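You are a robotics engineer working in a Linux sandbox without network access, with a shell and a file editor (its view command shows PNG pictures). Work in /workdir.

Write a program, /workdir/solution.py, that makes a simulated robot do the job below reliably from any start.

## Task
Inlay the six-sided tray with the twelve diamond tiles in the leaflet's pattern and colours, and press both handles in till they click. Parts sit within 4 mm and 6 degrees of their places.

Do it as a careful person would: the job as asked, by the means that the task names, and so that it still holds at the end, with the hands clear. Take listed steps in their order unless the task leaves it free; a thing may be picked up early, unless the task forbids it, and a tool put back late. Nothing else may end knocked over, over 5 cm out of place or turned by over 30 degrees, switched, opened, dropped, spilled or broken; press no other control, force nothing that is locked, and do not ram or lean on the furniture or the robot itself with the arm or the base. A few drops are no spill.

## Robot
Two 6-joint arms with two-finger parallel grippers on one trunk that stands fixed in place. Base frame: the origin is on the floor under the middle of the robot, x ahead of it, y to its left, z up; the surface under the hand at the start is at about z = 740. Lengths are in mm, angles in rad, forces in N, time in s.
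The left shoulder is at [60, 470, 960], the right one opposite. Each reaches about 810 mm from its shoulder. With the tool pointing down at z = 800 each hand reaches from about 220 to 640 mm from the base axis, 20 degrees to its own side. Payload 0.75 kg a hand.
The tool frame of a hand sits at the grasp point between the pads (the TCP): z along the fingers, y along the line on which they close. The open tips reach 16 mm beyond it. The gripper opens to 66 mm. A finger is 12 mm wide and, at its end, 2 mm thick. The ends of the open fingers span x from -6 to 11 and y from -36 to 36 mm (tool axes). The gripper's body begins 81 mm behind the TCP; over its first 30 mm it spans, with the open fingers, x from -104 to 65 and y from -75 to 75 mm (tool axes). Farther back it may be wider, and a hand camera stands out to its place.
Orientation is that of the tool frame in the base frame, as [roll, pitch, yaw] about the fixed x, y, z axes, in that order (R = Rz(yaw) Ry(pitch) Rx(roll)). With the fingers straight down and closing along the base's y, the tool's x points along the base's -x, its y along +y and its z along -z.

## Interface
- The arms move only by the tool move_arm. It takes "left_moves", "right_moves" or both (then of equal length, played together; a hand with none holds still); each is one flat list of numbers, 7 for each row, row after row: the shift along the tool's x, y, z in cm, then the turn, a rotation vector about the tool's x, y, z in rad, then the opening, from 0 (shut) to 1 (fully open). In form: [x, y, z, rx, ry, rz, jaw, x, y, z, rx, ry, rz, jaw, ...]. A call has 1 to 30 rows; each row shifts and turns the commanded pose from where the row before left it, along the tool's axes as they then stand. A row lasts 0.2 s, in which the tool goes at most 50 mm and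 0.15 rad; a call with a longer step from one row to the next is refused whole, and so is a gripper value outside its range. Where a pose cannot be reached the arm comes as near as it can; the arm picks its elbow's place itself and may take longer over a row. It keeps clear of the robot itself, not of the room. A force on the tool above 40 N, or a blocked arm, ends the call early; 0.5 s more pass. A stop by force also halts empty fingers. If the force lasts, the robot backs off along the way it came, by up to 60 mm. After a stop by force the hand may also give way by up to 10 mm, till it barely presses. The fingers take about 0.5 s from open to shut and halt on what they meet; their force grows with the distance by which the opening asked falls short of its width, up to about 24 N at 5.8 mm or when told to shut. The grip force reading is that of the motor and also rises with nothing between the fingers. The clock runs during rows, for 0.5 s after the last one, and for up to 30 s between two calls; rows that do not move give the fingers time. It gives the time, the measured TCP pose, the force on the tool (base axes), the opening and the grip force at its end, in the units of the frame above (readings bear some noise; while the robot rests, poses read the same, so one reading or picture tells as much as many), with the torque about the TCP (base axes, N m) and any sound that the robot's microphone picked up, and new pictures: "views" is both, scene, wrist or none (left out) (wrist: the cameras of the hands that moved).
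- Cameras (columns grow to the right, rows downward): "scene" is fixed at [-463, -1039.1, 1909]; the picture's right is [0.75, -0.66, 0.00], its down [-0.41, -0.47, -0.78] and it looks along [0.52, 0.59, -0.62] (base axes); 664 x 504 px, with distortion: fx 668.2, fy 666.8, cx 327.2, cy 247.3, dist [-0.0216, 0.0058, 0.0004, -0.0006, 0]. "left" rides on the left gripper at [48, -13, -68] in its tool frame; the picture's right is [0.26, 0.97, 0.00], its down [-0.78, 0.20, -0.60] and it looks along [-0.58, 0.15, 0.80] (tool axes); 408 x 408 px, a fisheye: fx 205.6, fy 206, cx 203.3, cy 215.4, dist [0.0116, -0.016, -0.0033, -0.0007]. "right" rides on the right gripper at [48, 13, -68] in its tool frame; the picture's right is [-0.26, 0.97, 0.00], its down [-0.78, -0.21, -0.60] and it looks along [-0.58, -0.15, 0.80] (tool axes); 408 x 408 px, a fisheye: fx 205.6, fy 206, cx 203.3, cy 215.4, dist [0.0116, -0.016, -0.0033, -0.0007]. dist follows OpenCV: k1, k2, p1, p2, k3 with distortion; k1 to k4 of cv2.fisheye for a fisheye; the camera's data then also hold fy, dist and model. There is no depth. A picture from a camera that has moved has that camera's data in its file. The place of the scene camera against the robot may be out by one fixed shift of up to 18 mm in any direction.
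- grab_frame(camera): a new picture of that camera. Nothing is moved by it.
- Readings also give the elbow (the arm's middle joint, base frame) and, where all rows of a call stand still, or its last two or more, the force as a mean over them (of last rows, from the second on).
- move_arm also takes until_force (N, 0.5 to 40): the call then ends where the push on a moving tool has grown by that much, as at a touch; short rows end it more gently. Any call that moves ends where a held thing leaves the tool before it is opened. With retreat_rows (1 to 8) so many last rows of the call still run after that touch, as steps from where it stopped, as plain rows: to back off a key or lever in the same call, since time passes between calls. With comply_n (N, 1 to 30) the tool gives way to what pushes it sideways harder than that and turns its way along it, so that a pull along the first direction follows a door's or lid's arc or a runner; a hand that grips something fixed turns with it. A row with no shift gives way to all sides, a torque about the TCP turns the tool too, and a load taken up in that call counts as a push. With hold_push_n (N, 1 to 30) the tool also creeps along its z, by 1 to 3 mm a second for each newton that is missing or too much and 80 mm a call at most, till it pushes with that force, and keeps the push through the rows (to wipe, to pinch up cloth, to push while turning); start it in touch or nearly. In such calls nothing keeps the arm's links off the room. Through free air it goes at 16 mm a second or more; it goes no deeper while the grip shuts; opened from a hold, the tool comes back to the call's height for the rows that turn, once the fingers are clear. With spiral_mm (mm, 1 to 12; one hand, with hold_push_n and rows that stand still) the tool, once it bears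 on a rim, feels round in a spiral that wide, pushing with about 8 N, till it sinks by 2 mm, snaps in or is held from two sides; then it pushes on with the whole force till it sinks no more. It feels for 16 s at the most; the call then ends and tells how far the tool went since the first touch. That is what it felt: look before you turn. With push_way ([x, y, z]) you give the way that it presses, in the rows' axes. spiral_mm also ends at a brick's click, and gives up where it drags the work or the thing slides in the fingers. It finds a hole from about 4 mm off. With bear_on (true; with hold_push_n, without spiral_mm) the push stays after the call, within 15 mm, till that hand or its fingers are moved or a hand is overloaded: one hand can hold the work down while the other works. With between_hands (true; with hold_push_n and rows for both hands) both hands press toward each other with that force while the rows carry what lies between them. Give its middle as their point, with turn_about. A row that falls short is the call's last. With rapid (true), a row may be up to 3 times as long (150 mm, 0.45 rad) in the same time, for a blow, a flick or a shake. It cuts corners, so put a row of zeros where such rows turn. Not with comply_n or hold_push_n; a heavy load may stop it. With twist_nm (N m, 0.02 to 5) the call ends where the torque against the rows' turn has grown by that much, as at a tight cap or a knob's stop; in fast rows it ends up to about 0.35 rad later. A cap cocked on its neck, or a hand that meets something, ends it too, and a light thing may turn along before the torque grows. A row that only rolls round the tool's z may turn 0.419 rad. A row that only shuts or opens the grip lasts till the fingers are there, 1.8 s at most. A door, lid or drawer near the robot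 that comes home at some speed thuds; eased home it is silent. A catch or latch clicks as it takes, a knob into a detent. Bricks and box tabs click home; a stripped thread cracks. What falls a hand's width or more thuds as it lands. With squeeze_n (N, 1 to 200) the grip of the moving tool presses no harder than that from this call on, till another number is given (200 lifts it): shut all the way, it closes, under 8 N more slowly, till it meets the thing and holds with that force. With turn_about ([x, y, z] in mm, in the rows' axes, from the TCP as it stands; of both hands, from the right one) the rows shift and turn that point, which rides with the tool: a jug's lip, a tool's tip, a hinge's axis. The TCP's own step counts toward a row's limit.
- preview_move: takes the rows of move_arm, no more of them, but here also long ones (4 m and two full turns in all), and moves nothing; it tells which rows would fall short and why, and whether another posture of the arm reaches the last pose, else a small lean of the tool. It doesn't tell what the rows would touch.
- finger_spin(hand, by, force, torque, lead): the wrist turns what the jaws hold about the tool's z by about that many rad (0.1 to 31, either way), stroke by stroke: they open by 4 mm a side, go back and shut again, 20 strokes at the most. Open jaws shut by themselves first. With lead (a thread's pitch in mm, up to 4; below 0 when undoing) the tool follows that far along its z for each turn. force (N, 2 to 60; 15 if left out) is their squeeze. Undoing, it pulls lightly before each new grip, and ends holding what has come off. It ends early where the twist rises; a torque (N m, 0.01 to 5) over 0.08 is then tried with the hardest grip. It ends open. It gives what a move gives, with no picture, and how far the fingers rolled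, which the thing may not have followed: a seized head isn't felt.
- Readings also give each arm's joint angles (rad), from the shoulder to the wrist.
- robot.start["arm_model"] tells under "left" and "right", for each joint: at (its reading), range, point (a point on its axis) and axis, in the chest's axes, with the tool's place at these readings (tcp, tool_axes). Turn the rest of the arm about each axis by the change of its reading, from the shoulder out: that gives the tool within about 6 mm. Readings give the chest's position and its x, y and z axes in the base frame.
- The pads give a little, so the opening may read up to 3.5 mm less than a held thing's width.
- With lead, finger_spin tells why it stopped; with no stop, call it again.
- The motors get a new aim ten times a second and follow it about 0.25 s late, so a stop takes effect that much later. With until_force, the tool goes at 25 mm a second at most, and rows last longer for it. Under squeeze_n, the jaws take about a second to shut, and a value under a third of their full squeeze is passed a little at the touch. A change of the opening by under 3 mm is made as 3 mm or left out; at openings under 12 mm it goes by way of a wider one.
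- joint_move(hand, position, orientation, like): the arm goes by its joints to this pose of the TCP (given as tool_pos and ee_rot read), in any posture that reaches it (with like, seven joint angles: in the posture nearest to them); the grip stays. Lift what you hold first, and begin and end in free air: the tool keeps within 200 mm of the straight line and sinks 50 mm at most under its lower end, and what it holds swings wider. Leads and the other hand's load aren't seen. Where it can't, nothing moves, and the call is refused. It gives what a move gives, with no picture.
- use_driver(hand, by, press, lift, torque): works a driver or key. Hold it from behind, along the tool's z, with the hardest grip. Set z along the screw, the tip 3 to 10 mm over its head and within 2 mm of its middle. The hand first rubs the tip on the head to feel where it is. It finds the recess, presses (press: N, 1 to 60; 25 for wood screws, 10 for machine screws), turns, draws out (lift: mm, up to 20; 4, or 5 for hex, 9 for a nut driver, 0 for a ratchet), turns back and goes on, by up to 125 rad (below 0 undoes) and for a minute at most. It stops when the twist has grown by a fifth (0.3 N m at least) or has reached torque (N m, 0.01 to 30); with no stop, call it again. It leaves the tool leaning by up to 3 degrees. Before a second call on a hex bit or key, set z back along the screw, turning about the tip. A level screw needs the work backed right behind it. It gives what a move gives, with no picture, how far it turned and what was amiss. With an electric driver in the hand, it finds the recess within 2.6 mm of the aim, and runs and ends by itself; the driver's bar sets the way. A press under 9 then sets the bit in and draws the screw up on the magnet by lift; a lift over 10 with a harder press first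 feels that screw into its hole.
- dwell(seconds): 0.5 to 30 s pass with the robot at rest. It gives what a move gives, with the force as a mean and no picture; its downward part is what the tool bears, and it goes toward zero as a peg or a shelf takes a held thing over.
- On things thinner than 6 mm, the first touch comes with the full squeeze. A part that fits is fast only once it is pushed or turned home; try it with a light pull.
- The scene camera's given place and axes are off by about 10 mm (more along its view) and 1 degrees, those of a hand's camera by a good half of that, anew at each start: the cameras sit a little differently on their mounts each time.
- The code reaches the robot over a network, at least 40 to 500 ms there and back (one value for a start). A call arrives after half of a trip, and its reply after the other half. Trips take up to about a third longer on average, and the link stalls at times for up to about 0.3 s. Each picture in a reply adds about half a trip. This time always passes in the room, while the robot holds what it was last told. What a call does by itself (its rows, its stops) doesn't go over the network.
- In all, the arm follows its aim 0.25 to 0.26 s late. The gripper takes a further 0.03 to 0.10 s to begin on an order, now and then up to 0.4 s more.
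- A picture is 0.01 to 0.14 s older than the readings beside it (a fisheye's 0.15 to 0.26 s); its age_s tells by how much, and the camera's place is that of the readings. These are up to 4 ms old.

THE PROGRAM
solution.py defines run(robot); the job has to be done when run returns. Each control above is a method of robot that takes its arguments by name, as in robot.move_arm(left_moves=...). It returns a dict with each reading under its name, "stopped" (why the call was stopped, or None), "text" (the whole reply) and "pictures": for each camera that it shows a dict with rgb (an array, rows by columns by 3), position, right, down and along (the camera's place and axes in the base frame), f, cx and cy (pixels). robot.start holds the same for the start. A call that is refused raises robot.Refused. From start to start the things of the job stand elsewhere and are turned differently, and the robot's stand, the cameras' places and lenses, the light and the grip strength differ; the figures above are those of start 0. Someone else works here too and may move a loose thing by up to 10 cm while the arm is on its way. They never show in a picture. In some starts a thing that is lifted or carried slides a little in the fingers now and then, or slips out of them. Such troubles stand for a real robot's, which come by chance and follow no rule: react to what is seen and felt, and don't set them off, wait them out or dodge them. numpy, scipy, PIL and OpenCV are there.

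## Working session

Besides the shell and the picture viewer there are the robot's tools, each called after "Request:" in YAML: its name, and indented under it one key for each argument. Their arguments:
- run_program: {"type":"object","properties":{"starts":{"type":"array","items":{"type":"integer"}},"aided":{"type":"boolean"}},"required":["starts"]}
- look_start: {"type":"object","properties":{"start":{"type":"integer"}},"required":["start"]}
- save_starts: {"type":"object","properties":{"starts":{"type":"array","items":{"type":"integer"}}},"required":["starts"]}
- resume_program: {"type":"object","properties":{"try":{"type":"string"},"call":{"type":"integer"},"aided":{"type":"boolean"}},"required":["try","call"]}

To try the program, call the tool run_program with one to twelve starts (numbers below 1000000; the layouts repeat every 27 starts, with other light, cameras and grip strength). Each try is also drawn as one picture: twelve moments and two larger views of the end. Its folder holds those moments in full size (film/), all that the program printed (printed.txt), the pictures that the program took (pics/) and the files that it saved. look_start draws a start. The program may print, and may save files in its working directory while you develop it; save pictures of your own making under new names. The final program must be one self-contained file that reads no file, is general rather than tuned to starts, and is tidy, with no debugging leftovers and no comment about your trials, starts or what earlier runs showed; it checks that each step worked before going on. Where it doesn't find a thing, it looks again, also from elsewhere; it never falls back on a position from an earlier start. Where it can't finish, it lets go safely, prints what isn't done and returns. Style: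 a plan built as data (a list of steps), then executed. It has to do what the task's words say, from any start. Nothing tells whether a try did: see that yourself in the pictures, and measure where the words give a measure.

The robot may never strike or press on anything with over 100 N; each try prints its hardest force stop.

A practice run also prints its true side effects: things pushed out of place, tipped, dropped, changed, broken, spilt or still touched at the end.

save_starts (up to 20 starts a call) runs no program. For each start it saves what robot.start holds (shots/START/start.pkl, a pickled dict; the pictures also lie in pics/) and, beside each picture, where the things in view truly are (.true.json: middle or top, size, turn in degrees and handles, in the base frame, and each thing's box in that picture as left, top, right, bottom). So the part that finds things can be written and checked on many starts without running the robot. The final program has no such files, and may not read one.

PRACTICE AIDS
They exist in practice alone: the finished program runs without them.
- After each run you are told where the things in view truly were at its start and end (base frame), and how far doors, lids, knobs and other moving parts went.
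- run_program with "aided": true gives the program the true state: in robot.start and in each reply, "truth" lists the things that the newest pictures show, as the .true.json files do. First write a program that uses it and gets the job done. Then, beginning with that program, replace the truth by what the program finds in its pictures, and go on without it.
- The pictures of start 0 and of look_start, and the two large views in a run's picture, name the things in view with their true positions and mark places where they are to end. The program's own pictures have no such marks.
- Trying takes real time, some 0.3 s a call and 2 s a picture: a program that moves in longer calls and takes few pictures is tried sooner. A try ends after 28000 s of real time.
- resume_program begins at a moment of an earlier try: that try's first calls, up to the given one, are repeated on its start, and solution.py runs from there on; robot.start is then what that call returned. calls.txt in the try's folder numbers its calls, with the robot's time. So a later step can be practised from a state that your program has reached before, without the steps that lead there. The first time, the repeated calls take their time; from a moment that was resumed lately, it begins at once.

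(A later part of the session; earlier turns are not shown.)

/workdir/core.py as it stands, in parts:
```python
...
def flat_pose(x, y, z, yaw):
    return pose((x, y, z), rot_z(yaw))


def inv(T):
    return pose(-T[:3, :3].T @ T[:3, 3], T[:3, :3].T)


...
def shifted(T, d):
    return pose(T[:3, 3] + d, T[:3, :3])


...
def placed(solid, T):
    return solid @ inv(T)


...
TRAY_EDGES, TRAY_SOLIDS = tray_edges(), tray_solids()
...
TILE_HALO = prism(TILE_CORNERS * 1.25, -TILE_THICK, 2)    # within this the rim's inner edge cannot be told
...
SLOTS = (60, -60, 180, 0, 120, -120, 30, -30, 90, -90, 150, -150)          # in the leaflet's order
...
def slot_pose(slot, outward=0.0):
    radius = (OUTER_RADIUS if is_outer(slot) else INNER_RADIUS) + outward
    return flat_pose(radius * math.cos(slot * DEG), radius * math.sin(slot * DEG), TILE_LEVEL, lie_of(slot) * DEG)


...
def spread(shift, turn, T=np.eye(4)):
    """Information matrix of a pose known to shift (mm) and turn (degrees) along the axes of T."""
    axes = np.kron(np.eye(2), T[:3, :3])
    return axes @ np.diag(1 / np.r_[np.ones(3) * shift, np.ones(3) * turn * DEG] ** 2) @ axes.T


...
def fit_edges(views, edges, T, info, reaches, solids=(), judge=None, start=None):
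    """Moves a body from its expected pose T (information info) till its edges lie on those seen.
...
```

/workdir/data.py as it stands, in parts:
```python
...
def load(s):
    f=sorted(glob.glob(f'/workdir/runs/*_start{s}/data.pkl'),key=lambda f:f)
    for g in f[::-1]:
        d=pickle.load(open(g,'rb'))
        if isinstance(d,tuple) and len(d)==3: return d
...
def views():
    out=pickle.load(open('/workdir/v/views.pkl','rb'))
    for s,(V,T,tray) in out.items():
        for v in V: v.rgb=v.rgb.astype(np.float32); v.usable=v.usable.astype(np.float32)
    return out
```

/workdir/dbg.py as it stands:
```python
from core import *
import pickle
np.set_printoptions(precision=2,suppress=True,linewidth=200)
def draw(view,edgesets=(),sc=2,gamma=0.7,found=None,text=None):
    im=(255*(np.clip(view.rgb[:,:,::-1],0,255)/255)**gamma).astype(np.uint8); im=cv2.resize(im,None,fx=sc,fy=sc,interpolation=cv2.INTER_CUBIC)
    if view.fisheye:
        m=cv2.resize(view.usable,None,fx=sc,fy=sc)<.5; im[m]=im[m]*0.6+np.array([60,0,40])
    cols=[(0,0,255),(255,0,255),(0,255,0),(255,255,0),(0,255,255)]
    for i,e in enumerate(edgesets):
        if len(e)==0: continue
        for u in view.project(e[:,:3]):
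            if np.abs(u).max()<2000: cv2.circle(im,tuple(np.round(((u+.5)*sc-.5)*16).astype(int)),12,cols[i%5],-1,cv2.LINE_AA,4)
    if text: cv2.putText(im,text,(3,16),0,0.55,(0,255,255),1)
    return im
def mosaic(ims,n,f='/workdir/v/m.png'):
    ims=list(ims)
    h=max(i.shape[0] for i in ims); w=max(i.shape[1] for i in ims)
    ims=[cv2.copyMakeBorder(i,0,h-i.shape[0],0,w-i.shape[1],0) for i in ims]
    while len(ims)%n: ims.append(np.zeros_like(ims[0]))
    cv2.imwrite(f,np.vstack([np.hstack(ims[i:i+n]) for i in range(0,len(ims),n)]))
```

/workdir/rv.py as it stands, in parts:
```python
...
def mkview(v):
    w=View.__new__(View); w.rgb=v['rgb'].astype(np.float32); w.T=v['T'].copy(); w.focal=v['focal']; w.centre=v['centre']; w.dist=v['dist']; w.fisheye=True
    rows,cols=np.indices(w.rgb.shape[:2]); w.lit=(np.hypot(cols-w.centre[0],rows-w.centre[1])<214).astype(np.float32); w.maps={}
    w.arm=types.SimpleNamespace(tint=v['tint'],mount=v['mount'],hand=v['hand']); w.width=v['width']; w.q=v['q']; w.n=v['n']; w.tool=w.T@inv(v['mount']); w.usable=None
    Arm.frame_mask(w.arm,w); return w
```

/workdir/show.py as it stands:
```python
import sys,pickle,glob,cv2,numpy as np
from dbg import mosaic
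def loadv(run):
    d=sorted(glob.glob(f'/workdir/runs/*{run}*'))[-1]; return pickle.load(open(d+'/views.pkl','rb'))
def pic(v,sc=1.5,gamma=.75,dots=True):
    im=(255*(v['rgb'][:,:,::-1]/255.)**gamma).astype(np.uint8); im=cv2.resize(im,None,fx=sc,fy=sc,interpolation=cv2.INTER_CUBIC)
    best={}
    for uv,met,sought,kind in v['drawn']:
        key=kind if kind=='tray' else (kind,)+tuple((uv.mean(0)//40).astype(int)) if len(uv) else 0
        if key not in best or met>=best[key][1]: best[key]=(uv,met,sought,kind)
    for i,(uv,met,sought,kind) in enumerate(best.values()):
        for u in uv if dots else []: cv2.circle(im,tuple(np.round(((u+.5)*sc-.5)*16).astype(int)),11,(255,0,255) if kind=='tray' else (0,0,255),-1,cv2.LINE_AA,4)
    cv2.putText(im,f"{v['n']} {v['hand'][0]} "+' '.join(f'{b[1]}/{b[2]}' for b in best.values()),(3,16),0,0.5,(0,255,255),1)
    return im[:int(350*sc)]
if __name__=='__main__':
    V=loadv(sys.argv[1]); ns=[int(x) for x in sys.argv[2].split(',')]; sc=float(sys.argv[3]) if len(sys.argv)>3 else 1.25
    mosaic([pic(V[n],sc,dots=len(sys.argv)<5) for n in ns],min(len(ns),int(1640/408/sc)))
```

```bash
cd /workdir && python show.py 026_start20 196,197,250,251 1.0; grep -E 'view25[01]|view26[34]|view27[0-9]' runs/026_start20/log.txt | cut -c1-150
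```

```text
2159    tray view250 137 233 [-0.1  0.1 -0.4] [-0.06  0.16 -0.16]
2251    tray view263 151 232 [-0.2  0.5  0.1] [ 0.07  0.1  -0.18]
2294   tray view270 136 275 [ 0.1  0.2 -0.3] [ 0.04  0.03 -0.13]
2294  > study  brass(477.4,23.5,755.0 y-0.2 t0.0) [480.4, -110.5, 765.0] [view265 view266 view267 view268 view269 view270]
2304    tray view272 104 228 [-0.4  0.2  0.4] [ 0.17  0.08 -0.01]
2317   tray view273 157 292 [ 0.1  0.6 -0.2] [ 0.06 -0.15 -0.18]
2317   refind view273 blue(454.8,-51.2,773.7 y149.5 t0.7) True (38, 39) [-0.7 -1.7  1. ] [ 0.5 -0.2  0.1]
2317   refind view273 blue(541.0,97.2,773.1 y-30.0 t0.4) True (54, 54) [-0.   0.1  0.1] [0.2 0.1 0.1]
2317   refind view273 green(541.7,47.3,773.1 y-149.3 t4.1) True (56, 57) [ 0.9  0.  -1.2] [-0.7 -1.   0. ]
2317   refind view273 green(456.2,97.8,774.3 y29.7 t1.1) True (54, 54) [-0.   0.1  0.1] [-0.5  0.3  0. ]
2317   refind view273 green(540.9,-49.5,772.8 y-150.3 t1.0) False (29, 29) [0. 0. 0.] [0. 0. 0.]
2317   refind view273 cream(582.5,23.3,775.0 y-91.0 t0.5) True (63, 63) [-0.2  0.2  0.2] [0.3 0.6 0.1]
2317   refind view273 cream(412.9,24.3,775.9 y-90.6 t0.7) False (72, 72) [0. 0. 0.] [0. 0. 0.]
2317   refind view273 cream(499.2,72.6,775.0 y-90.2 t1.0) True (72, 72) [ 0.1  0.1 -0.2] [-0.2 -0.1 -0.1]
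2317   refind view273 blue(538.2,0.2,778.7 y-29.6 t4.5) True (70, 72) [-0.6  0.7  1. ] [1.2 0.3 0. ]
2317   refind view273 cream(498.4,-26.3,775.1 y-90.6 t0.5) False (32, 33) [0. 0. 0.] [0. 0. 0.]
2317   refind view273 blue(456.1,48.6,773.5 y-30.4 t0.8) True (72, 72) [0.  0.1 0.1] [-0.  0.  0.]
2317   refind view273 green(457.1,0.6,777.6 y29.9 t2.4) True (72, 72) [0.  0.1 0.1] [ 0.  -0.1  0.1]
2323   tray view274 169 288 [-0.4 -0.1  0.6] [ 0.    0.12 -0.11]
2323   refind view274 green(540.9,-49.5,772.8 y-150.3 t1.0) False (20, 20) [0. 0. 0.] [0. 0. 0.]
2323   refind view274 cream(413.3,25.1,774.8 y-90.4 t0.6) True (71, 72) [ 0.4  0.9 -1.1] [0.1 0.1 0.2]
2323   refind view274 blue(538.4,-0.5,778.3 y-29.8 t3.1) True (49, 51) [ 0.2 -0.7 -0.4] [-1.4  0.  -0.1]
2323   refind view274 cream(498.9,-25.1,774.6 y-90.5 t0.7) True (41, 41) [ 0.5  1.2 -0.5] [0.1 0.1 0.1]
2340   tray view276 151 279 [ 0.5 -0.2  0.2] [0.02 0.13 0.05]
2340   refind view276 green(540.9,-50.4,772.7 y-150.5 t1.5) True (36, 36) [-0.  -0.9 -0.1] [ 0.5  0.4 -0.2]
2340   refind view276 blue(537.9,-1.8,777.4 y-30.2 t1.8) True (72, 72) [-0.5 -1.2 -0.9] [-1.8 -0.6 -0.4]
2349    tray view277 155 246 [-0.4  0.3 -0.4] [-0.04  0.07 -0.12]
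2357    tray view278 47 87 [-0.2  0.5  0.1] [ 0.07  0.05 -0.12]
2362    tray view279 139 224 [-0.3  0.3 -0.2] [ 0.    0.04 -0.22]
```

View /workdir/v/m.png

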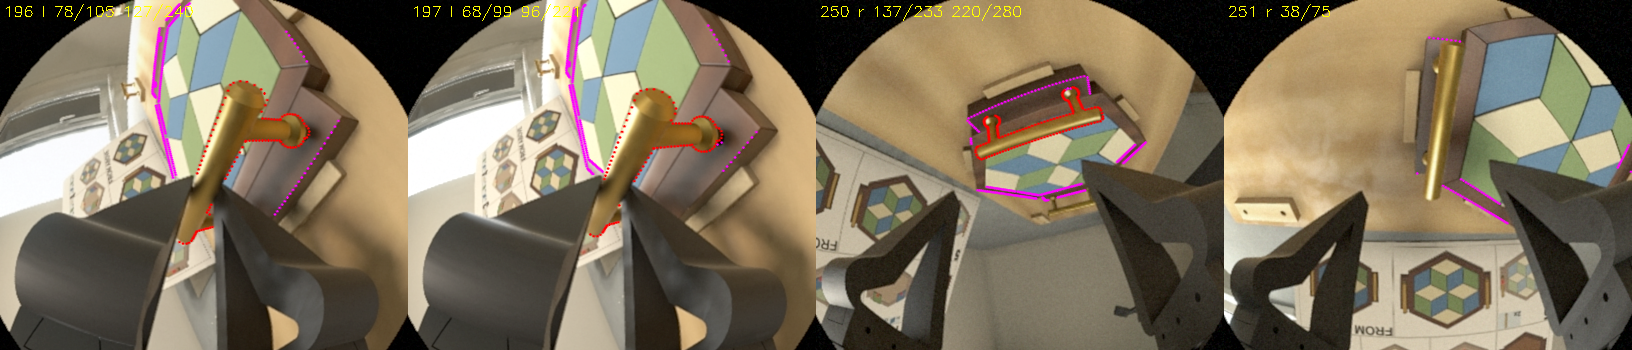

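```bash
cd /workdir && cat t19.py | head -50; cat rv.py; grep -n "TRAY_EDGES\|TILE_HALO" -A3 src/c_shapes.py | head -70
```

```text
from rv import *
import pickle,sys,collections
V=pickle.load(open(f'runs/{sys.argv[1]}/views.pkl','rb'))
rows=[]
E=TRAY_EDGES
kind=np.where(np.abs(E[:,WALL]).sum(1)==0,0,np.where(np.abs(E[:,2]-FLOOR)<.1,4,np.where(np.linalg.norm(E[:,POINT][:,:2]+0*E[:,:2],axis=1)*0+((E[:,:2]*E[:,OUT][:,:2]).sum(1)<0)*(E[:,2]==RIM_TOP)>0,3,np.where(E[:,FACING]<0,1,2))))
names=['hole','outer hidden','outer facing','inner top','inner bottom']
kinds=dict(zip(E[:,EDGE],kind))
for v in V:
    d=[x for x in v['drawn'] if x[3]=='tray']
    if not d or not v['truth']: continue
    w=mkview(v); w.usable=np.unpackbits(v['usable'])[:408*408].reshape(408,408).astype(np.float32)
    T=v['truth']; T=T['things'] if isinstance(T,dict) else T
    tiles=[flat_pose(x['centre'][0],x['centre'][1],x['centre'][2]+6,x['yaw']*DEG) for x in T if 'tile' in x['name'] and abs(x['centre'][2]-769)<2]
    tr=flat_pose(495,25,755,0)
    sol=lambda P:[placed(s,P) for s in TRAY_SOLIDS]+[placed(TILE_SOLID,P@inv(tr)@t) for t in tiles]
    f=max((fit_edges([w],TRAY_EDGES,tr,spread(4,1),(10,6,4,2.5,2),sol,start=shifted(tr,s)) for s in((0,0,0),(3,0,0),(-3,0,0),(0,3,0),(0,-3,0))),key=lambda f:f.met)
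    if f.met<0.85*d[-1][1] or f.met<40: continue
    e=shown_edges(w,moved_edges(TRAY_EDGES,f.T),sol(f.T)); uv,n,wt=find_steps(w,e,2); miss=((uv-w.project(e[:,POINT]))*n).sum(1)
    good=(wt>.2)&(np.abs(miss)<.9); ray=w.T[:3,3]-e[:,POINT]; dist=np.linalg.norm(ray,axis=1)
    P=apply(tr@inv(f.T),e[:,POINT]); near=np.zeros(len(e),bool)
    for t in tiles: near|=((np.c_[P[:,:2],np.full(len(P),770),np.ones(len(P))]@placed(TILE_SOLID,t).T)[:,:4].max(1)<5)
    px=np.abs(((w.project(e[:,POINT]+e[:,OUT])-w.project(e[:,POINT]))*n).sum(1))
    rows.append(np.c_[[kinds[k] for k in e[:,EDGE]],good,dist,ray[:,2]/dist,near,px,miss,wt,miss/np.maximum(px,.1),np.full(len(e),v['n'])])
r=np.vstack(rows); np.save('v/edges.npy',r); print(len(rows),'views')
for k,nm in enumerate(names):
    for near in(0,1):
        a=r[(r[:,0]==k)&(r[:,4]==near)]
        if len(a)<20: continue
        print(f'{nm:13} near{near} n={len(a):5} good {a[:,1].mean():.2f} | by px/mm',' '.join(f"{lo}:{a[(a[:,5]>=lo)&(a[:,5]<hi),1].mean():.2f}/{np.median(a[(a[:,5]>=lo)&(a[:,5]<hi),6]):+.1f}({((a[:,5]>=lo)&(a[:,5]<hi)).sum()})" for lo,hi in((0,.25),(.25,.5),(.5,1),(1,2),(2,9)) if ((a[:,5]>=lo)&(a[:,5]<hi)).sum()>15))
"""rebuild Views from views.pkl"""
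from show import *
from core import *
import types
def mkview(v):
    w=View.__new__(View); w.rgb=v['rgb'].astype(np.float32); w.T=v['T'].copy(); w.focal=v['focal']; w.centre=v['centre']; w.dist=v['dist']; w.fisheye=True
    rows,cols=np.indices(w.rgb.shape[:2]); w.lit=(np.hypot(cols-w.centre[0],rows-w.centre[1])<214).astype(np.float32); w.maps={}
    w.arm=types.SimpleNamespace(tint=v['tint'],mount=v['mount'],hand=v['hand']); w.width=v['width']; w.q=v['q']; w.n=v['n']; w.tool=w.T@inv(v['mount']); w.usable=None
    Arm.frame_mask(w.arm,w); return w
113:TRAY_EDGES, TRAY_SOLIDS = tray_edges(), tray_solids()
114-TILE_EDGES = edge_table([edge(a, b, n, n, trim=4) for a, b, n in outline_sides(TILE_CORNERS, 0)])
115-TILE_SOLID = prism(TILE_CORNERS, -TILE_THICK, 0)          # a tile's frame lies in its top face
116:TILE_HALO = prism(TILE_CORNERS * 1.25, -TILE_THICK, 2)    # within this the rim's inner edge cannot be told
117-
118-# A handle's frame lies in the middle of its bar, x along the bar, the pegs pointing to -z.
119-BAR_HALF, BAR_RADIUS, POST_RADIUS, COLLAR_RADIUS, PEG_RADIUS = 51.7, 5.65, 4.0, 6.9, 2.9
```

```bash
cd /workdir && cat > t20.py <<'E'
from rv import *
import pickle,sys
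V=pickle.load(open(f'runs/{sys.argv[1]}/views.pkl','rb'))
tr=flat_pose(497.5,23.5,755,0)
out=[]
for v in V[190:]:
    d=[x for x in v['drawn'] if x[3]=='tray']
    if not d: continue
    w=mkview(v); w.usable=np.unpackbits(v['usable'])[:408*408].reshape(408,408).astype(np.float32)
    tiles=[tr@slot_pose(s) for s in SLOTS]
    sol=lambda P:[placed(s,P) for s in TRAY_SOLIDS]+[placed(TILE_HALO,P@inv(tr)@t) for t in tiles]
    f=max((fit_edges([w],TRAY_EDGES,tr,spread(2,.7),(6,4,2.5,2),sol,start=shifted(tr,s)) for s in((0,0,0),(2,0,0),(-2,0,0),(0,2,0),(0,-2,0))),key=lambda f:f.met)
    out.append(f"{v['n']}:{d[-1][1]}/{d[-1][2]}->{f.met}/{f.sought}={f.share:.2f}")
print(' '.join(out))
E
python t20.py 026_start20
```

```text
190:111/190->110/125=0.88 192:148/260->145/153=0.95 193:153/270->151/165=0.92 194:147/265->148/160=0.93 195:131/247->129/145=0.89 196:127/240->124/146=0.85 197:96/221->98/129=0.76 198:107/187->94/129=0.73 200:87/113->88/90=0.98 202:255/352->254/264=0.96 203:80/98->81/83=0.98 205:211/306->212/219=0.97 208:121/207->88/136=0.65 210:191/334->191/210=0.91 211:218/316->186/192=0.97 212:178/310->178/195=0.91 215:137/234->135/156=0.87 216:131/179->131/150=0.87 218:83/105->83/86=0.97 220:254/355->253/265=0.95 221:89/114->90/91=0.99 223:209/304->210/219=0.96 226:89/97->88/97=0.91 228:203/341->199/214=0.93 229:220/316->187/192=0.97 230:164/292->164/176=0.93 233:84/150->86/96=0.90 234:88/185->90/105=0.86 235:94/182->91/112=0.81 236:81/145->70/74=0.95 237:162/282->169/222=0.76 238:51/67->58/86=0.67 239:52/90->59/94=0.63 240:170/272->173/221=0.78 241:52/63->92/123=0.75 242:178/277->189/213=0.89 244:55/88->55/65=0.85 246:70/102->70/76=0.92 247:117/208->132/166=0.80 248:119/215->134/152=0.88 249:113/200->135/149=0.91 250:137/233->170/219=0.78 251:38/75->53/71=0.75 252:66/84->71/85=0.84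 254:189/301->209/265=0.79 255:67/101->68/84=0.81 257:138/276->184/218=0.84 259:104/228->119/133=0.89 260:162/298->170/229=0.74 261:164/286->155/191=0.81 262:138/278->144/197=0.73 263:151/232->169/212=0.80 264:41/80->55/76=0.72 265:70/93->72/87=0.83 267:139/252->167/219=0.76 268:71/107->72/87=0.83 270:136/275->178/219=0.81 272:104/228->114/137=0.83 273:157/292->163/221=0.74 274:169/288->155/190=0.82 275:125/281->129/194=0.66 276:151/279->137/190=0.72 277:155/246->170/213=0.80 278:47/87->53/79=0.67 279:139/224->161/194=0.83 280:155/286->161/221=0.73 281:161/268->153/191=0.80 282:132/261->136/197=0.69
```

Request:
run_program:
  starts: [21,4,7,15]
  aided: true

```text
start 21: the program ran to its end; ended at 2677 s after 1063 calls; force stops 0; side effects: none; picture: runs/027_start21/film.png
truly, at the start (base frame, mm): cream diamond tile middle [400.0, 257.0, 761.0], turned -86.0 degrees; cream diamond tile middle [620.0, -186.0, 761.0], turned -125.0 degrees; cream diamond tile middle [488.0, 428.0, 761.0], turned -96.0 degrees; cream diamond tile middle [498.0, -327.0, 761.0], turned -93.0 degrees; green diamond tile middle [488.0, -207.0, 761.0], turned -95.0 degrees; green diamond tile middle [595.0, 219.0, 761.0], turned -168.0 degrees; green diamond tile middle [586.0, -327.0, 761.0], turned -93.0 degrees; green diamond tile middle [385.0, 422.0, 761.0], turned -6.0 degrees; blue diamond tile middle [586.0, 377.0, 761.0], turned -88.0 degrees; blue diamond tile middle [370.0, -219.0, 761.0], turned 146.0 degrees; blue diamond tile middle [488.0, 257.0, 761.0], turned -86.0 degrees; blue diamond tile middle [368.0, -390.0, 761.0], turned -125.0 degrees; brass handle middle [660.0, 355.0, 781.0], turned 0.0 degrees; brass handle middle [692.0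, -391.0, 762.0], turned 94.0 degrees; six-sided tray middle [545.0, 25.0, 765.0], turned -90.0 degrees; inlay carrying board middle [525.0, 25.0, 753.0], turned -90.0 degrees
truly, at the end (base frame, mm): cream diamond tile middle [607.0, 16.0, 769.0], turned -93.0 degrees; cream diamond tile middle [521.0, -28.0, 769.0], turned -93.0 degrees; cream diamond tile middle [439.0, 25.0, 769.0], turned 86.0 degrees; cream diamond tile middle [526.0, 69.0, 769.0], turned 87.0 degrees; green diamond tile middle [561.0, -55.0, 769.0], turned -153.0 degrees; green diamond tile middle [486.0, 96.0, 769.0], turned -154.0 degrees; green diamond tile middle [480.0, -3.0, 769.0], turned 26.0 degrees; green diamond tile middle [567.0, 42.0, 769.0], turned -153.0 degrees; blue diamond tile middle [564.0, -6.0, 769.0], turned 147.0 degrees; blue diamond tile middle [477.0, -51.0, 769.0], turned -34.0 degrees; blue diamond tile middle [569.0, 91.0, 769.0], turned 147.0 degrees; blue diamond tile middle [483.0, 48.0, 769.0], turned -33.0 degrees; brass handle middle [531.0, 144.0, 789.0], turned -94.0 degrees; brass handle middle [516.0, -104.0, 789.0], turned -94.0 degrees
bring the tray within reach: a hand has come down on something
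bring the tray within reach: a hand has come down on something
bring the tray within reach: a hand has come down on something
bring the tray within reach: a hand has come down on something
lay the tile at -30 degrees: the blue tile cannot be made out in the fingers
lay the tile at 150 degrees: the tray cannot be made out
press the left handle in: the handle cannot be made out in the fingers
empty the hands: there is no room to put the handle down
empty the hands: there is no room to put the handle down
empty the hands: there is no room to put the handle down
find the loose things again: the handle cannot be made out in the fingers
look over the laid tiles: the handle cannot be made out in the fingers
press the left handle in: no brass part can be brought to its place
empty the hands: a handle has gone from its place
press the left handle in: the handle has turned too far in the fingers
press the left handle in: the handle has turned too far in the fingers
press the right handle in: the handle has turned too far in the fingers
DONE []

start 4: the program ran to its end; ended at 2365 s after 989 calls; force stops 0; side effects: none; picture: runs/027_start4/film.png
truly, at the start (base frame, mm): cream diamond tile middle [450.0, 257.0, 761.0], turned -86.0 degrees; cream diamond tile middle [632.0, -190.0, 761.0], turned 88.0 degrees; cream diamond tile middle [548.0, 377.0, 761.0], turned -88.0 degrees; cream diamond tile middle [548.0, -327.0, 761.0], turned -93.0 degrees; green diamond tile middle [538.0, -207.0, 761.0], turned -95.0 degrees; green diamond tile middle [626.0, 257.0, 761.0], turned -88.0 degrees; green diamond tile middle [636.0, -327.0, 761.0], turned -93.0 degrees; green diamond tile middle [453.0, 416.0, 761.0], turned -98.0 degrees; blue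 diamond tile middle [636.0, 377.0, 761.0], turned -88.0 degrees; blue diamond tile middle [450.0, -207.0, 761.0], turned -93.0 degrees; blue diamond tile middle [540.0, 245.0, 761.0], turned 85.0 degrees; blue diamond tile middle [448.0, -417.0, 756.0], turned -19.0 degrees; brass handle middle [676.0, 395.0, 770.0], turned 48.0 degrees; brass handle middle [695.0, -459.0, 747.0], turned -87.0 degrees; inlay carrying board middle [575.0, 25.0, 753.0], turned -90.0 degrees; six-sided tray middle [595.0, 25.0, 765.0], turned -90.0 degrees
truly, at the end (base frame, mm): cream diamond tile middle [577.0, 27.0, 769.0], turned -90.0 degrees; cream diamond tile middle [539.0, -188.0, 761.0], turned 90.0 degrees; cream diamond tile middle [408.0, 27.0, 769.0], turned 90.0 degrees; cream diamond tile middle [460.0, -326.0, 761.0], turned -91.0 degrees; green diamond tile middle [536.0, -45.0, 769.0], turned -150.0 degrees; green diamond tile middle [451.0, 97.0, 769.0], turned -152.0 degrees; green diamond tile middle [548.0, -324.0, 761.0], turned -91.0 degrees; green diamond tile middle [541.0, 61.0, 775.0], turned 30.0 degrees; blue diamond tile middle [543.0, 373.0, 761.0], turned -88.0 degrees; blue diamond tile middle [449.0, -44.0, 769.0], turned -28.0 degrees; blue diamond tile middle [332.0, 104.0, 761.0], turned -105.0 degrees; blue diamond tile middle [350.0, -356.0, 761.0], turned 92.0 degrees; brass handle middle [592.0, 394.0, 769.0], turned 52.0 degrees; brass handle middle [356.0, -69.0, 762.0], turned 16.0 degrees; six-sided tray middle [492.0, 26.0, 765.0], turned -90.0 degrees; inlay carrying board middle [471.0, 26.0, 753.0], turned -90.0 degrees
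bring the tray within reach: a move was stopped: stopped in row 4 (right hand): the held thing left the tool; the commanded pose is now the measured one
lay the tile at 60 degrees: the tray cannot be made out
lay the tile at 60 degrees: the tray cannot be made out
lay the tile at 60 degrees: the tray cannot be made out
lay the tile at 60 degrees: the tray cannot be made out
lay the tile at 60 degrees: the tray cannot be made out
lay the tile at 60 degrees: the tray cannot be made out
lay the tile at 0 degrees: the tray cannot be made out
lay the tile at 30 degrees: the tile does not lie flat in its slot
lay the tile at 30 degrees: the tile does not lie flat in its slot
lay the tile at 30 degrees: the tile does not lie flat in its slot
lay the tile at 30 degrees: the tile does not lie flat in its slot
lay the tile at 30 degrees: the tile does not lie flat in its slot
lay the tile at 30 degrees: the tile does not lie flat in its slot
UNDONE ['lay the tile at 60 degrees', 'lay the tile at 30 degrees']

start 7: the program ran to its end; ended at 1182 s after 519 calls; force stops 0; side effects: none; picture: runs/027_start7/film.png
truly, at the start (base frame, mm): cream diamond tile middle [300.0, 357.0, 761.0], turned -86.0 degrees; cream diamond tile middle [502.0, -91.0, 761.0], turned 16.0 degrees; cream diamond tile middle [398.0, 477.0, 761.0], turned -88.0 degrees; cream diamond tile middle [488.0, -310.0, 759.0], turned 161.0 degrees; green diamond tile middle [388.0, -107.0, 761.0], turned -95.0 degrees; green diamond tile middle [497.0, 335.0, 761.0], turned -54.0 degrees; green diamond tile middle [479.0, -201.0, 761.0], turned 90.0 degrees; green diamond tile middle [273.0, 485.0, 761.0], turned -106.0 degrees; blue diamond tile middle [530.0, 565.0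, 757.0], turned 3.0 degrees; blue diamond tile middle [300.0, -107.0, 761.0], turned -93.0 degrees; blue diamond tile middle [388.0, 357.0, 761.0], turned -86.0 degrees; blue diamond tile middle [315.0, -309.0, 760.0], turned 162.0 degrees; brass handle middle [594.0, 388.0, 762.0], turned 151.0 degrees; brass handle middle [616.0, -241.0, 754.0], turned -7.0 degrees; six-sided tray middle [445.0, 125.0, 765.0], turned -90.0 degrees; inlay carrying board middle [425.0, 125.0, 753.0], turned -90.0 degrees
truly, at the end (base frame, mm): cream diamond tile middle [530.0, 124.0, 769.0], turned 90.0 degrees; cream diamond tile middle [447.0, 76.0, 769.0], turned 90.0 degrees; cream diamond tile middle [361.0, 125.0, 769.0], turned -91.0 degrees; cream diamond tile middle [447.0, 173.0, 769.0], turned 91.0 degrees; green diamond tile middle [489.0, 148.0, 769.0], turned -150.0 degrees; green diamond tile middle [488.0, 51.0, 769.0], turned 30.0 degrees; green diamond tile middle [403.0, 100.0, 769.0], turned 30.0 degrees; green diamond tile middle [403.0, 198.0, 769.0], turned -150.0 degrees; blue diamond tile middle [403.0, 51.0, 769.0], turned -30.0 degrees; blue diamond tile middle [488.0, 100.0, 769.0], turned -30.0 degrees; blue diamond tile middle [488.0, 197.0, 769.0], turned 150.0 degrees; blue diamond tile middle [403.0, 150.0, 769.0], turned 150.0 degrees; brass handle middle [446.0, 249.0, 789.0], turned 90.0 degrees; brass handle middle [445.0, 0.0, 789.0], turned -90.0 degrees; six-sided tray middle [446.0, 125.0, 765.0], turned -90.0 degrees; inlay carrying board middle [425.0, 125.0, 753.0], turned -90.0 degrees
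DONE []

start 15: the program ran to its end; ended at 1384 s after 597 calls; force stops 0; side effects: none; picture: runs/027_start15/film.png
truly, at the start (base frame, mm): cream diamond tile middle [350.0, 307.0, 761.0], turned -86.0 degrees; cream diamond tile middle [460.0, -371.0, 755.0], turned -177.0 degrees; cream diamond tile middle [441.0, 465.0, 761.0], turned -96.0 degrees; cream diamond tile middle [306.0, -180.0, 761.0], turned 118.0 degrees; green diamond tile middle [438.0, -157.0, 761.0], turned -95.0 degrees; green diamond tile middle [526.0, 290.0, 761.0], turned 109.0 degrees; green diamond tile middle [580.0, -342.0, 761.0], turned -27.0 degrees; green diamond tile middle [330.0, 421.0, 761.0], turned 84.0 degrees; blue diamond tile middle [534.0, 500.0, 761.0], turned -62.0 degrees; blue diamond tile middle [557.0, -172.0, 761.0], turned -87.0 degrees; blue diamond tile middle [438.0, 307.0, 761.0], turned -86.0 degrees; blue diamond tile middle [330.0, -321.0, 761.0], turned 48.0 degrees; brass handle middle [667.0, 372.0, 754.0], turned -3.0 degrees; brass handle middle [645.0, -212.0, 758.0], turned -68.0 degrees; six-sided tray middle [495.0, 75.0, 765.0], turned -90.0 degrees; inlay carrying board middle [475.0, 75.0, 753.0], turned -90.0 degrees
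truly, at the end (base frame, mm): cream diamond tile middle [580.0, 75.0, 769.0], turned 90.0 degrees; cream diamond tile middle [496.0, 26.0, 769.0], turned 90.0 degrees; cream diamond tile middle [411.0, 75.0, 769.0], turned 90.0 degrees; cream diamond tile middle [496.0, 124.0, 769.0], turned 90.0 degrees; green diamond tile middle [537.0, 1.0, 769.0], turned -150.0 degrees; green diamond tile middle [454.0, 148.0, 769.0], turned 30.0 degrees; green diamond tile middle [454.0, 50.0, 769.0], turned 30.0 degrees; green diamond tile middle [538.0, 99.0, 769.0], turned -150.0 degrees; blue diamond tile middle [538.0, 148.0, 769.0], turned 150.0 degrees; blue diamond tile middle [453.0, 99.0, 769.0], turned -30.0 degrees; blue diamond tile middle [453.0, 1.0, 769.0], turned -30.0 degrees; blue diamond tile middle [538.0, 51.0, 769.0], turned 150.0 degrees; brass handle middle [496.0, 199.0, 789.0], turned 90.0 degrees; brass handle middle [495.0, -50.0, 789.0], turned -90.0 degrees
DONE []
```

```bash
cd /workdir; for d in runs/027*; do echo $d $(stat -c %y $d/log.txt | cut -c12-19); done; grep -E 'HAUL|draw_board|return_board|STOP| go .*y-?(0|1|179|180)\.' runs/027_start21/log.txt | awk '$1<700 || $1>2600' | cut -c1-200 | head -70
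```

```text
runs/027_start15 06:48:05
runs/027_start21 07:06:01
runs/027_start4 07:00:49
runs/027_start7 06:45:41
112 CHECKPOINT draw_board call 47
112 > draw_board 
128   go L (500.5,143.6,783.7 y180.0 t10.0) miss [-1.1  2.1 -5.3] [ 0.5  0.5 -0.1] F [0.1, -1.6, 0.6]
128 ! draw_board Trouble('a hand has come down on something')
194 > draw_board 
210   go L (500.5,143.4,783.7 y180.0 t10.0) miss [-1.   1.9 -4.9] [0.5 0.4 0.1] F [0.3, 0.8, 1.2]
210 ! draw_board Trouble('a hand has come down on something')
274 > draw_board 
291   go L (500.3,143.3,783.7 y180.0 t10.0) miss [-0.3  1.  -5.8] [ 0.6  0.5 -0.1] F [0.6, -0.8, 0.9]
291 ! draw_board Trouble('a hand has come down on something')
355 > draw_board 
371   go L (500.3,143.4,783.7 y180.0 t10.0) miss [-0.7  2.2 -5.3] [0.6 0.4 0. ] F [1.0, -0.5, 1.5]
371 ! draw_board Trouble('a hand has come down on something')
436 > draw_board 
452   go L (500.2,143.3,783.7 y180.0 t10.0) miss [ 0.9  0.3 -0.1] [-0.1 -0.4  0.1] F [-0.7, 1.4, 0.7]
460   go R (498.8,-91.2,783.8 y180.0 t15.0) miss [-0.1 -1.3 -3. ] [-0.2  0.2 -0. ] F [0.7, 1.1, 0.1]
465 HAUL [4.  3.8] [[-2.0, -0.0, 0.0], [-2.0, -0.0, 0.0]] [[-8.0, -0.2, -2.9], [-8.2, -0.4, -2.9]] [[13.5, -7.1, -5.5], [11.8, 8.5, -4.6]]
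468 HAUL [7.  7.3] [[-4.0, -0.0, 0.0], [-4.0, -0.0, 0.0]] [[-8.7, -0.2, -4.5], [-8.5, -0.1, -4.6]] [[12.1, -5.2, -3.6], [13.1, 8.4, -4.3]]
470 HAUL [12.1 12.5] [[-5.0, -0.0, 0.0], [-5.0, -0.0, 0.0]] [[-6.9, 0.0, -5.3], [-6.6, -0.0, -5.9]] [[13.5, -5.9, -2.0], [10.5, 4.2, -4.0]]
472 HAUL [17.6 17.9] [[-7.0, -0.0, 0.0], [-6.0, -0.0, 0.0]] [[-6.6, -0.0, -5.3], [-6.2, -0.1, -5.4]] [[13.4, -4.5, -0.4], [11.9, 4.4, -2.5]]
474 HAUL [23.8 24.2] [[-8.0, -0.0, 0.0], [-7.0, -0.0, 0.0]] [[-5.8, 0.2, -4.5], [-5.4, 0.2, -5.2]] [[14.0, -4.8, -2.2], [11.2, 3.3, -2.3]]
477 HAUL [32.2 32.6] [[-8.0, -0.0, 0.0], [-8.0, -0.0, 0.0]] [[-3.6, -0.1, -4.1], [-3.2, -0.1, -4.6]] [[14.3, -3.2, -2.5], [8.8, 0.6, -3.3]]
479 HAUL [40.3 40.8] [[-9.0, 0.0, 0.0], [-8.0, -0.0, 0.0]] [[-3.8, 0.3, -3.9], [-3.4, -0.1, -4.2]] [[14.2, -3.0, -2.4], [12.3, 3.5, -1.6]]
481 HAUL [49.5 49.8] [[-9.0, -0.0, 0.0], [-8.0, -0.0, 0.0]] [[-2.8, -0.1, -4.0], [-2.5, -0.4, -4.2]] [[11.6, -1.2, -0.9], [12.6, 2.4, -2.5]]
483 HAUL [51.6 52. ] [[-9.0, 0.0, 0.0], [-8.0, -0.0, 0.0]] [[-2.3, 0.1, -2.3], [-1.9, -0.5, -3.0]] [[14.4, -3.1, 3.2], [11.1, 1.1, 1.8]]
2618   go L (285.2,228.1,762.8 y179.3 t20.0) miss [ 0.6  0.4 -1.5] [ 0.2 -0.1 -0. ] F [-0.1, -0.3, 0.0]
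2629   go R (280.6,-171.9,762.8 y179.3 t20.0) miss [-1.2 -1.7 -3.4] [-0.8 -0.2  0.1] F [0.2, -1.6, 0.6]
2631 HAUL [ 8.6 11.5] [[0.0, 2.0, 0.0], [-0.0, -1.0, 0.0]] [[3.4, 5.4, -1.1], [0.5, -1.7, -3.0]] [[-4.4, 1.0, 0.8], [-1.3, -1.5, 1.8]]
2634 HAUL [ 8.8 18. ] [[3.0, 3.0, 0.0], [-0.0, -1.0, 0.0]] [[11.9, 5.0, 2.8], [2.7, -2.1, -4.4]] [[-12.6, 1.6, 1.6], [-5.2, -3.6, 6.2]]
2636 HAUL [ 9.  18.8] [[6.0, 5.0, 0.0], [-0.0, -2.0, 0.0]] [[11.7, 5.0, 2.8], [1.9, -2.4, -4.9]] [[-15.3, 0.1, -0.9], [-5.4, -2.7, 7.7]]
2638 HAUL [11.  19.6] [[9.0, 5.0, 0.0], [-0.0, -3.0, 0.0]] [[10.0, 2.8, 2.5], [1.4, -2.4, -4.8]] [[-17.9, -0.8, 1.3], [-4.1, -0.2, 7.2]]
2641 HAUL [18.1 23.1] [[10.0, 4.0, 0.0], [-1.0, -3.0, 0.0]] [[4.9, -4.0, 2.1], [-0.1, -2.4, -4.8]] [[-17.2, 0.4, 0.8], [-3.1, -2.0, 7.5]]
2643 HAUL [21.4 25.1] [[12.0, 3.0, 0.0], [-0.0, -4.0, 0.0]] [[8.7, -5.0, 4.3], [5.0, -2.3, -4.9]] [[-19.2, 2.1, 1.2], [-7.3, -1.8, 10.6]]
2645 HAUL [28.3 29.4] [[13.0, 2.0, 0.0], [0.0, -5.0, 0.0]] [[5.1, -1.9, 1.9], [4.1, -2.7, -5.3]] [[-18.9, 2.2, 1.5], [-7.5, -0.6, 13.1]]
2648 HAUL [39.2 35. ] [[12.0, 2.0, 0.0], [1.0, -6.0, 0.0]] [[1.1, -2.1, 0.9], [5.3, -3.1, -5.7]] [[-16.8, 3.1, 1.1], [-10.4, -1.3, 12.9]]
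2650 HAUL [42.7 50. ] [[13.0, 1.0, 0.0], [-0.0, -5.0, 0.0]] [[4.3, -0.5, 2.3], [-3.0, 2.4, -5.8]] [[-18.5, 2.7, 1.0], [-7.1, -0.5, 9.1]]
2652 HAUL [46.  52.9] [[13.0, 1.0, 0.0], [-2.0, -4.0, 0.0]] [[3.0, -0.1, 1.2], [-3.9, 2.3, -5.8]] [[-18.5, 2.1, 0.4], [-1.8, -1.1, 11.0]]
```

```bash
cd /workdir && awk '$1<420' runs/027_start4/log.txt | grep -E 'HAUL|draw_board|STOP|set_jaw|clear_away|pick|! | go [LR] .*y-?(179|180)\.' | cut -c1-200 | head -60
```

```text
122 CHECKPOINT draw_board call 53
122 > draw_board 
122  > clear_away  [blue(458.5,-416.9,763.8 y160.4 t18.0) brass(706.4,-440.7,751.4 y-176.6 t88.1)]
122   > pick  <0.25 blue(458.5,-416.9,763.8 y160.4 t18.0) R w48/60 c0.00 tool-tilt18 ->(446.3,-352.7,767.0 y135.3 t0.0)>
138    < set_jaw R 0 = 46.70 
141   < pick  = True 
153    < set_jaw R 55.70 = 55.90 
155  < clear_away  = True [1.2s]
155  > clear_away  [brass(706.4,-440.7,751.4 y-176.6 t88.1)]
155   > pick  <0.76 brass(706.4,-440.7,751.4 y-176.6 t88.1) R w12/24 c0.13 tool-tilt21 ->(444.7,-72.8,766.7 y-74.6 t89.0)>
171    < set_jaw R 16.00 = 16.00 
174    < set_jaw R 0 = 11.80 
177   < pick  = True 
180 STOP stopped in row 4 (right hand): the held thing left the tool; the commanded pose is now the measured one
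180   ! put_down Trouble('a move was stopped: stopped in row 4 (right hand): the held thing left the tool; the commanded pose is now the measured one')
180  ! clear_away Trouble('a move was stopped: stopped in row 4 (right hand): the held thing left the tool; the commanded pose is now the measured one')
180 ! draw_board Trouble('a move was stopped: stopped in row 4 (right hand): the held thing left the tool; the commanded pose is now the measured one')
182 < set_jaw R 9.00 = 9.90 
252 > draw_board 
252  > clear_away  [brass(706.5,-451.9,748.5 y-178.6 t84.4)]
252   > pick  <0.85 brass(706.5,-451.9,748.5 y-178.6 t84.4) R w12/24 c0.36 tool-tilt22 ->(444.5,-72.4,761.2 y-74.7 t88.5)>
265    < set_jaw R 0 = 11.80 
268   < pick  = True 
279    < set_jaw R 20.80 = 20.50 
281  < clear_away  = True 
281  > clear_away  []
281  < clear_away  = False 
305   go L (556.5,145.4,783.8 y-179.7 t15.0) miss [ 0.4  0.7 -0.8] [ 0.1 -0.1  0. ] F [1.0, -0.4, 1.7]
312   go R (555.1,-89.1,783.7 y-179.7 t25.0) miss [ 0.2 -0.6 -1.3] [-0.2 -0.   0.1] F [0.9, 1.6, 1.0]
314  < set_jaw L 0 = 38.80 
315  < set_jaw R 0 = 38.80 
318 HAUL [4.  4.8] [[-2.0, -0.0, 0.0], [-2.0, 0.0, 0.0]] [[-8.0, -0.1, -2.6], [-7.2, 0.9, -3.5]] [[14.5, -8.1, -3.8], [12.1, 8.4, -3.8]]
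320 HAUL [8.8 8.9] [[-3.0, -0.0, 0.0], [-3.0, 0.0, 0.0]] [[-7.3, -0.1, -4.3], [-7.2, 0.6, -5.5]] [[14.1, -6.1, -2.8], [12.7, 6.4, -3.7]]
323 HAUL [13.6 13.8] [[-5.0, -0.0, 0.0], [-5.0, 1.0, 0.0]] [[-7.2, -0.8, -5.3], [-7.0, 0.7, -6.6]] [[14.3, -7.0, -1.6], [13.8, 6.5, -2.5]]
325 HAUL [19.2 19.6] [[-6.0, -0.0, 0.0], [-6.0, 1.0, 0.0]] [[-6.4, -0.4, -5.4], [-6.0, 0.7, -6.8]] [[13.3, -2.8, -2.1], [14.4, 5.9, -2.4]]
328 HAUL [26.6 27. ] [[-7.0, -1.0, 0.0], [-6.0, 1.0, 0.0]] [[-4.6, -1.1, -4.3], [-4.3, 0.5, -5.9]] [[12.4, -1.8, -1.5], [14.3, 4.9, -1.3]]
330 HAUL [33.8 34. ] [[-8.0, -1.0, 0.0], [-7.0, 1.0, 0.0]] [[-4.8, -1.0, -4.1], [-4.7, -0.0, -5.6]] [[15.6, -3.5, -0.9], [11.8, 1.8, -1.5]]
332 HAUL [42.2 42.4] [[-8.0, -1.0, 0.0], [-8.0, 1.0, 0.0]] [[-3.6, -0.7, -4.1], [-3.3, 0.1, -5.9]] [[14.8, -3.3, -1.6], [13.7, 2.8, -2.8]]
334 HAUL [50.4 50.6] [[-9.0, -1.0, 0.0], [-8.0, 1.0, 0.0]] [[-3.8, -0.3, -3.7], [-3.6, 0.6, -5.8]] [[14.2, -2.1, -0.5], [12.9, 0.8, -1.6]]
337 HAUL [59.3 59.6] [[-9.0, -2.0, 0.0], [-8.0, 1.0, 0.0]] [[-3.1, -0.8, -3.6], [-2.8, 0.5, -5.4]] [[14.6, -1.3, -0.3], [13.9, 3.4, -1.4]]
339 HAUL [69.3 69.4] [[-9.0, -2.0, 0.0], [-8.0, 1.0, 0.0]] [[-2.1, -0.9, -2.3], [-1.9, 0.1, -3.9]] [[14.9, -2.2, -1.5], [12.1, 1.2, -1.0]]
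341 HAUL [78.8 79.2] [[-9.0, -2.0, 0.0], [-8.0, 2.0, 0.0]] [[-2.4, -0.6, -3.0], [-2.1, 0.5, -4.5]] [[13.2, -1.0, -0.5], [12.9, 2.5, -0.3]]
343 HAUL [87.9 88.3] [[-10.0, -2.0, 0.0], [-9.0, 2.0, 0.0]] [[-2.9, -0.5, -3.4], [-2.6, 0.0, -4.3]] [[13.3, -0.8, -1.5], [13.6, 2.2, -1.3]]
346 HAUL [98.1 98. ] [[-10.0, -2.0, 0.0], [-9.0, 2.0, 0.0]] [[-1.8, -0.4, -3.5], [-1.9, 0.2, -4.6]] [[13.6, -0.8, -0.9], [11.9, 1.4, -1.2]]
348 HAUL [106.8 107. ] [[-10.0, -2.0, 0.0], [-9.0, 2.0, 0.0]] [[-3.2, -0.3, -3.6], [-3.0, 0.2, -5.0]] [[14.4, -1.7, -0.3], [11.2, 1.1, -2.3]]
350 HAUL [108.9 108.7] [[-10.0, -2.0, 0.0], [-9.0, 2.0, 0.0]] [[-3.3, -0.3, -2.8], [-3.6, 0.5, -3.9]] [[13.1, 2.0, 3.0], [11.5, -2.0, 1.9]]
352  < set_jaw L 47.80 = 47.50 
357  < set_jaw R 47.80 = 47.50 
```

```bash
cd /workdir && grep -E '!|> set_tile|> shove' runs/027_start4/log.txt | cut -c1-130 | head -60
```

```text
180   ! put_down Trouble('a move was stopped: stopped in row 4 (right hand): the held thing left the tool; the commanded pose is n
180  ! clear_away Trouble('a move was stopped: stopped in row 4 (right hand): the held thing left the tool; the commanded pose is 
180 ! draw_board Trouble('a move was stopped: stopped in row 4 (right hand): the held thing left the tool; the commanded pose is n
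431  > set_tile  60
463  ! set_tile Trouble('the tray cannot be made out')
463 ! lay_tile Trouble('the tray cannot be made out')
550  > set_tile  60
582  ! set_tile Trouble('the tray cannot be made out')
582 ! lay_tile Trouble('the tray cannot be made out')
654  > set_tile  60
684  ! set_tile Trouble('the tray cannot be made out')
684 ! lay_tile Trouble('the tray cannot be made out')
755  > set_tile  60
785  ! set_tile Trouble('the tray cannot be made out')
785 ! lay_tile Trouble('the tray cannot be made out')
856  > set_tile  60
887  ! set_tile Trouble('the tray cannot be made out')
887 ! lay_tile Trouble('the tray cannot be made out')
970  > set_tile  60
1000  ! set_tile Trouble('the tray cannot be made out')
1000 ! lay_tile Trouble('the tray cannot be made out')
1084  > set_tile  -60
1131  > set_tile  180
1186  > set_tile  0
1239  ! set_tile Trouble('the tray cannot be made out')
1239 ! lay_tile Trouble('the tray cannot be made out')
1469  > shove  cream(580.1,34.0,775.4 y95.9 t0.3) 0
1499  > shove  cream(582.4,34.8,775.1 y91.1 t0.5) 0
1499  > shove  cream(582.4,34.8,775.1 y91.1 t0.5) 0
1499  > shove  cream(582.4,34.8,775.1 y91.1 t0.5) 0
1499  > shove  cream(582.4,34.8,775.1 y91.1 t0.5) 0
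1499  > shove  cream(582.4,34.8,775.1 y91.1 t0.5) 0
1499  > shove  cream(582.4,34.8,775.1 y91.1 t0.5) 0
1499  > shove  cream(582.4,34.8,775.1 y91.1 t0.5) 0
1499  > set_tile  120
1544  > shove  cream(582.6,34.6,775.1 y91.1 t0.5) 0
1544  > shove  cream(582.6,34.6,775.1 y91.1 t0.5) 0
1544  > shove  cream(582.6,34.6,775.1 y91.1 t0.5) 0
1544  > shove  cream(582.6,34.6,775.1 y91.1 t0.5) 0
1544  > shove  cream(582.6,34.6,775.1 y91.1 t0.5) 0
1544  > shove  cream(582.6,34.6,775.1 y91.1 t0.5) 0
1544  > shove  cream(582.6,34.6,775.1 y91.1 t0.5) 0
1544  > shove  cream(582.6,34.6,775.1 y91.1 t0.5) 0
1544  > set_tile  -120
1600  > shove  cream(582.7,34.6,775.1 y91.1 t0.5) 0
1600  > shove  cream(582.7,34.6,775.1 y91.1 t0.5) 0
1600  > shove  cream(582.7,34.6,775.1 y91.1 t0.5) 0
1600  > shove  cream(582.7,34.6,775.1 y91.1 t0.5) 0
1600  > shove  cream(582.7,34.6,775.1 y91.1 t0.5) 0
1600  > shove  cream(582.7,34.6,775.1 y91.1 t0.5) 0
1600  > shove  cream(582.7,34.6,775.1 y91.1 t0.5) 0
1600  > shove  cream(582.7,34.6,775.1 y91.1 t0.5) 0
1600  > set_tile  30
1657 ! lay_tile Trouble('the tile does not lie flat in its slot')
1738  > set_tile  30
1781 ! lay_tile Trouble('the tile does not lie flat in its slot')
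1861  > set_tile  30
1907 ! lay_tile Trouble('the tile does not lie flat in its slot')
1996  > set_tile  30
2035 ! lay_tile Trouble('the tile does not lie flat in its slot')
```

```bash
cd /workdir && awk '$1>=352 && $1<=465' runs/027_start4/log.txt | grep -vE 'refind|set_jaw' | cut -c1-170 | head -50; python - <<'E'
import pickle
V=pickle.load(open('runs/027_start4/views.pkl','rb'))
for v in V[30:62]: print(v['n'],v['hand'][0],[(d[1],d[2]) for d in v['drawn'] if d[3]=='tray'][:3],end='; ')
E
```

```text
359  > find_tray  L
369   < spot_tray  = [(501.2,32.2,755.4 y-1.6 t2.1) 0.78] 
369    tray view51 316 385 [3.2 0.8 0. ] [ 0.06 -0.32 -0.02]
369  < find_tray  = view51 
369  > survey 
373    tray view52 96 109 [ 1.3 -0.9  0.4] [ 0.   -0.05  0.05]
382    tray view54 332 350 [-0.1  0.8  0.1] [ 0.08 -0.06  0.11]
391    tray view55 122 132 [0.9 0.1 0.1] [-0.03 -0.07 -0.02]
400    tray view57 310 320 [-0.4  0.3  0. ] [-0.01  0.04 -0.04]
400   > study  blue(478.0,29.2,755.0 y0.3 t0.0) [547.0, 378.2, 765.0] [view52 view53 view54 view55 view56 view57]
414    < locate  = fit(551.0,377.7,767.1 y92.7 t0.3) 61/72 
414   < study  = True 
414   > study  brass(478.0,29.2,755.0 y0.3 t0.0) [598.0, 417.2, 765.0] [view52 view53 view54 view55 view56 view57]
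421    < locate  = fit(582.2,404.3,771.8 y-110.9 t83.1) 172/206 
421   < study  = True 
421   > study  brass(478.0,29.2,755.0 y0.3 t0.0) [346.0, -41.8, 765.0] [view52 view53 view54 view55 view56 view57]
427     tray view62 262 268 [0.7 0.3 0.2] [ 0.07  0.01 -0.04]
431     tray view63 218 235 [ 0.4 -0.3 -0.4] [-0.    0.01  0.03]
431    < locate  = fit(348.6,-71.0,763.4 y-73.8 t89.0) 149/207 
431   < study  = True 
431 > lay_tile  60
431  > set_tile  60
431   > fetch 
431    > clear_away  []
431    < clear_away  = False 
431    > pick  <0.51 blue(453.7,249.0,767.0 y83.6 t0.0) L w48/60 c0.03 tool-tilt10 ->(540.1,103.2,783.0 y-29.6 t0.0)>
449      go L (451.4,246.7,785.9 y-126.6 t10.0) miss [-0.4  0.5 -1. ] [0.2 0.2 0.1] F [0.9, 0.1, 1.0]
451      go L (451.5,246.7,777.9 y-126.6 t10.0) miss [0.4 0.  0.6] [ 0.1 -0.1 -0. ] F [-1.1, 0.9, 0.9]
456    < pick  = True 
456   < fetch  = <0.51 blue(453.2,248.9,767.1 y83.4 t0.3) L w48/60 c0.03 tool-tilt10 ->(540.1,103.2,783.0 y-29.6 t0.0)> 
456 ROOM 2.4 [-1.  -1.8]
463    grip view66 shift(tool) [ 0.4 -0.2  4.9] turn [-0.5  3.7  0.3] [(59, 59)] w 46.7
463  ! set_tile Trouble('the tray cannot be made out')
463 ! lay_tile Trouble('the tray cannot be made out')
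30 r []; 31 l [(254, 294), (254, 294)]; 32 l [(84, 95), (84, 95), (84, 95)]; 33 l []; 34 l [(254, 292)]; 35 r [(156, 168)]; 36 r []; 37 r [(352, 361)]; 38 l []; 39 l []; 40 l []; 41 l []; 42 r []; 43 r []; 44 r []; 45 r []; 46 r []; 47 l [(52, 58)]; 48 r [(47, 52)]; 49 l [(95, 109)]; 50 r [(117, 126)]; 51 l [(316, 385), (316, 385)]; 52 l [(96, 109)]; 53 l []; 54 l [(332, 350)]; 55 r [(122, 132)]; 56 r []; 57 r [(310, 320)]; 58 l []; 59 l []; 60 l []; 61 l []; 
```

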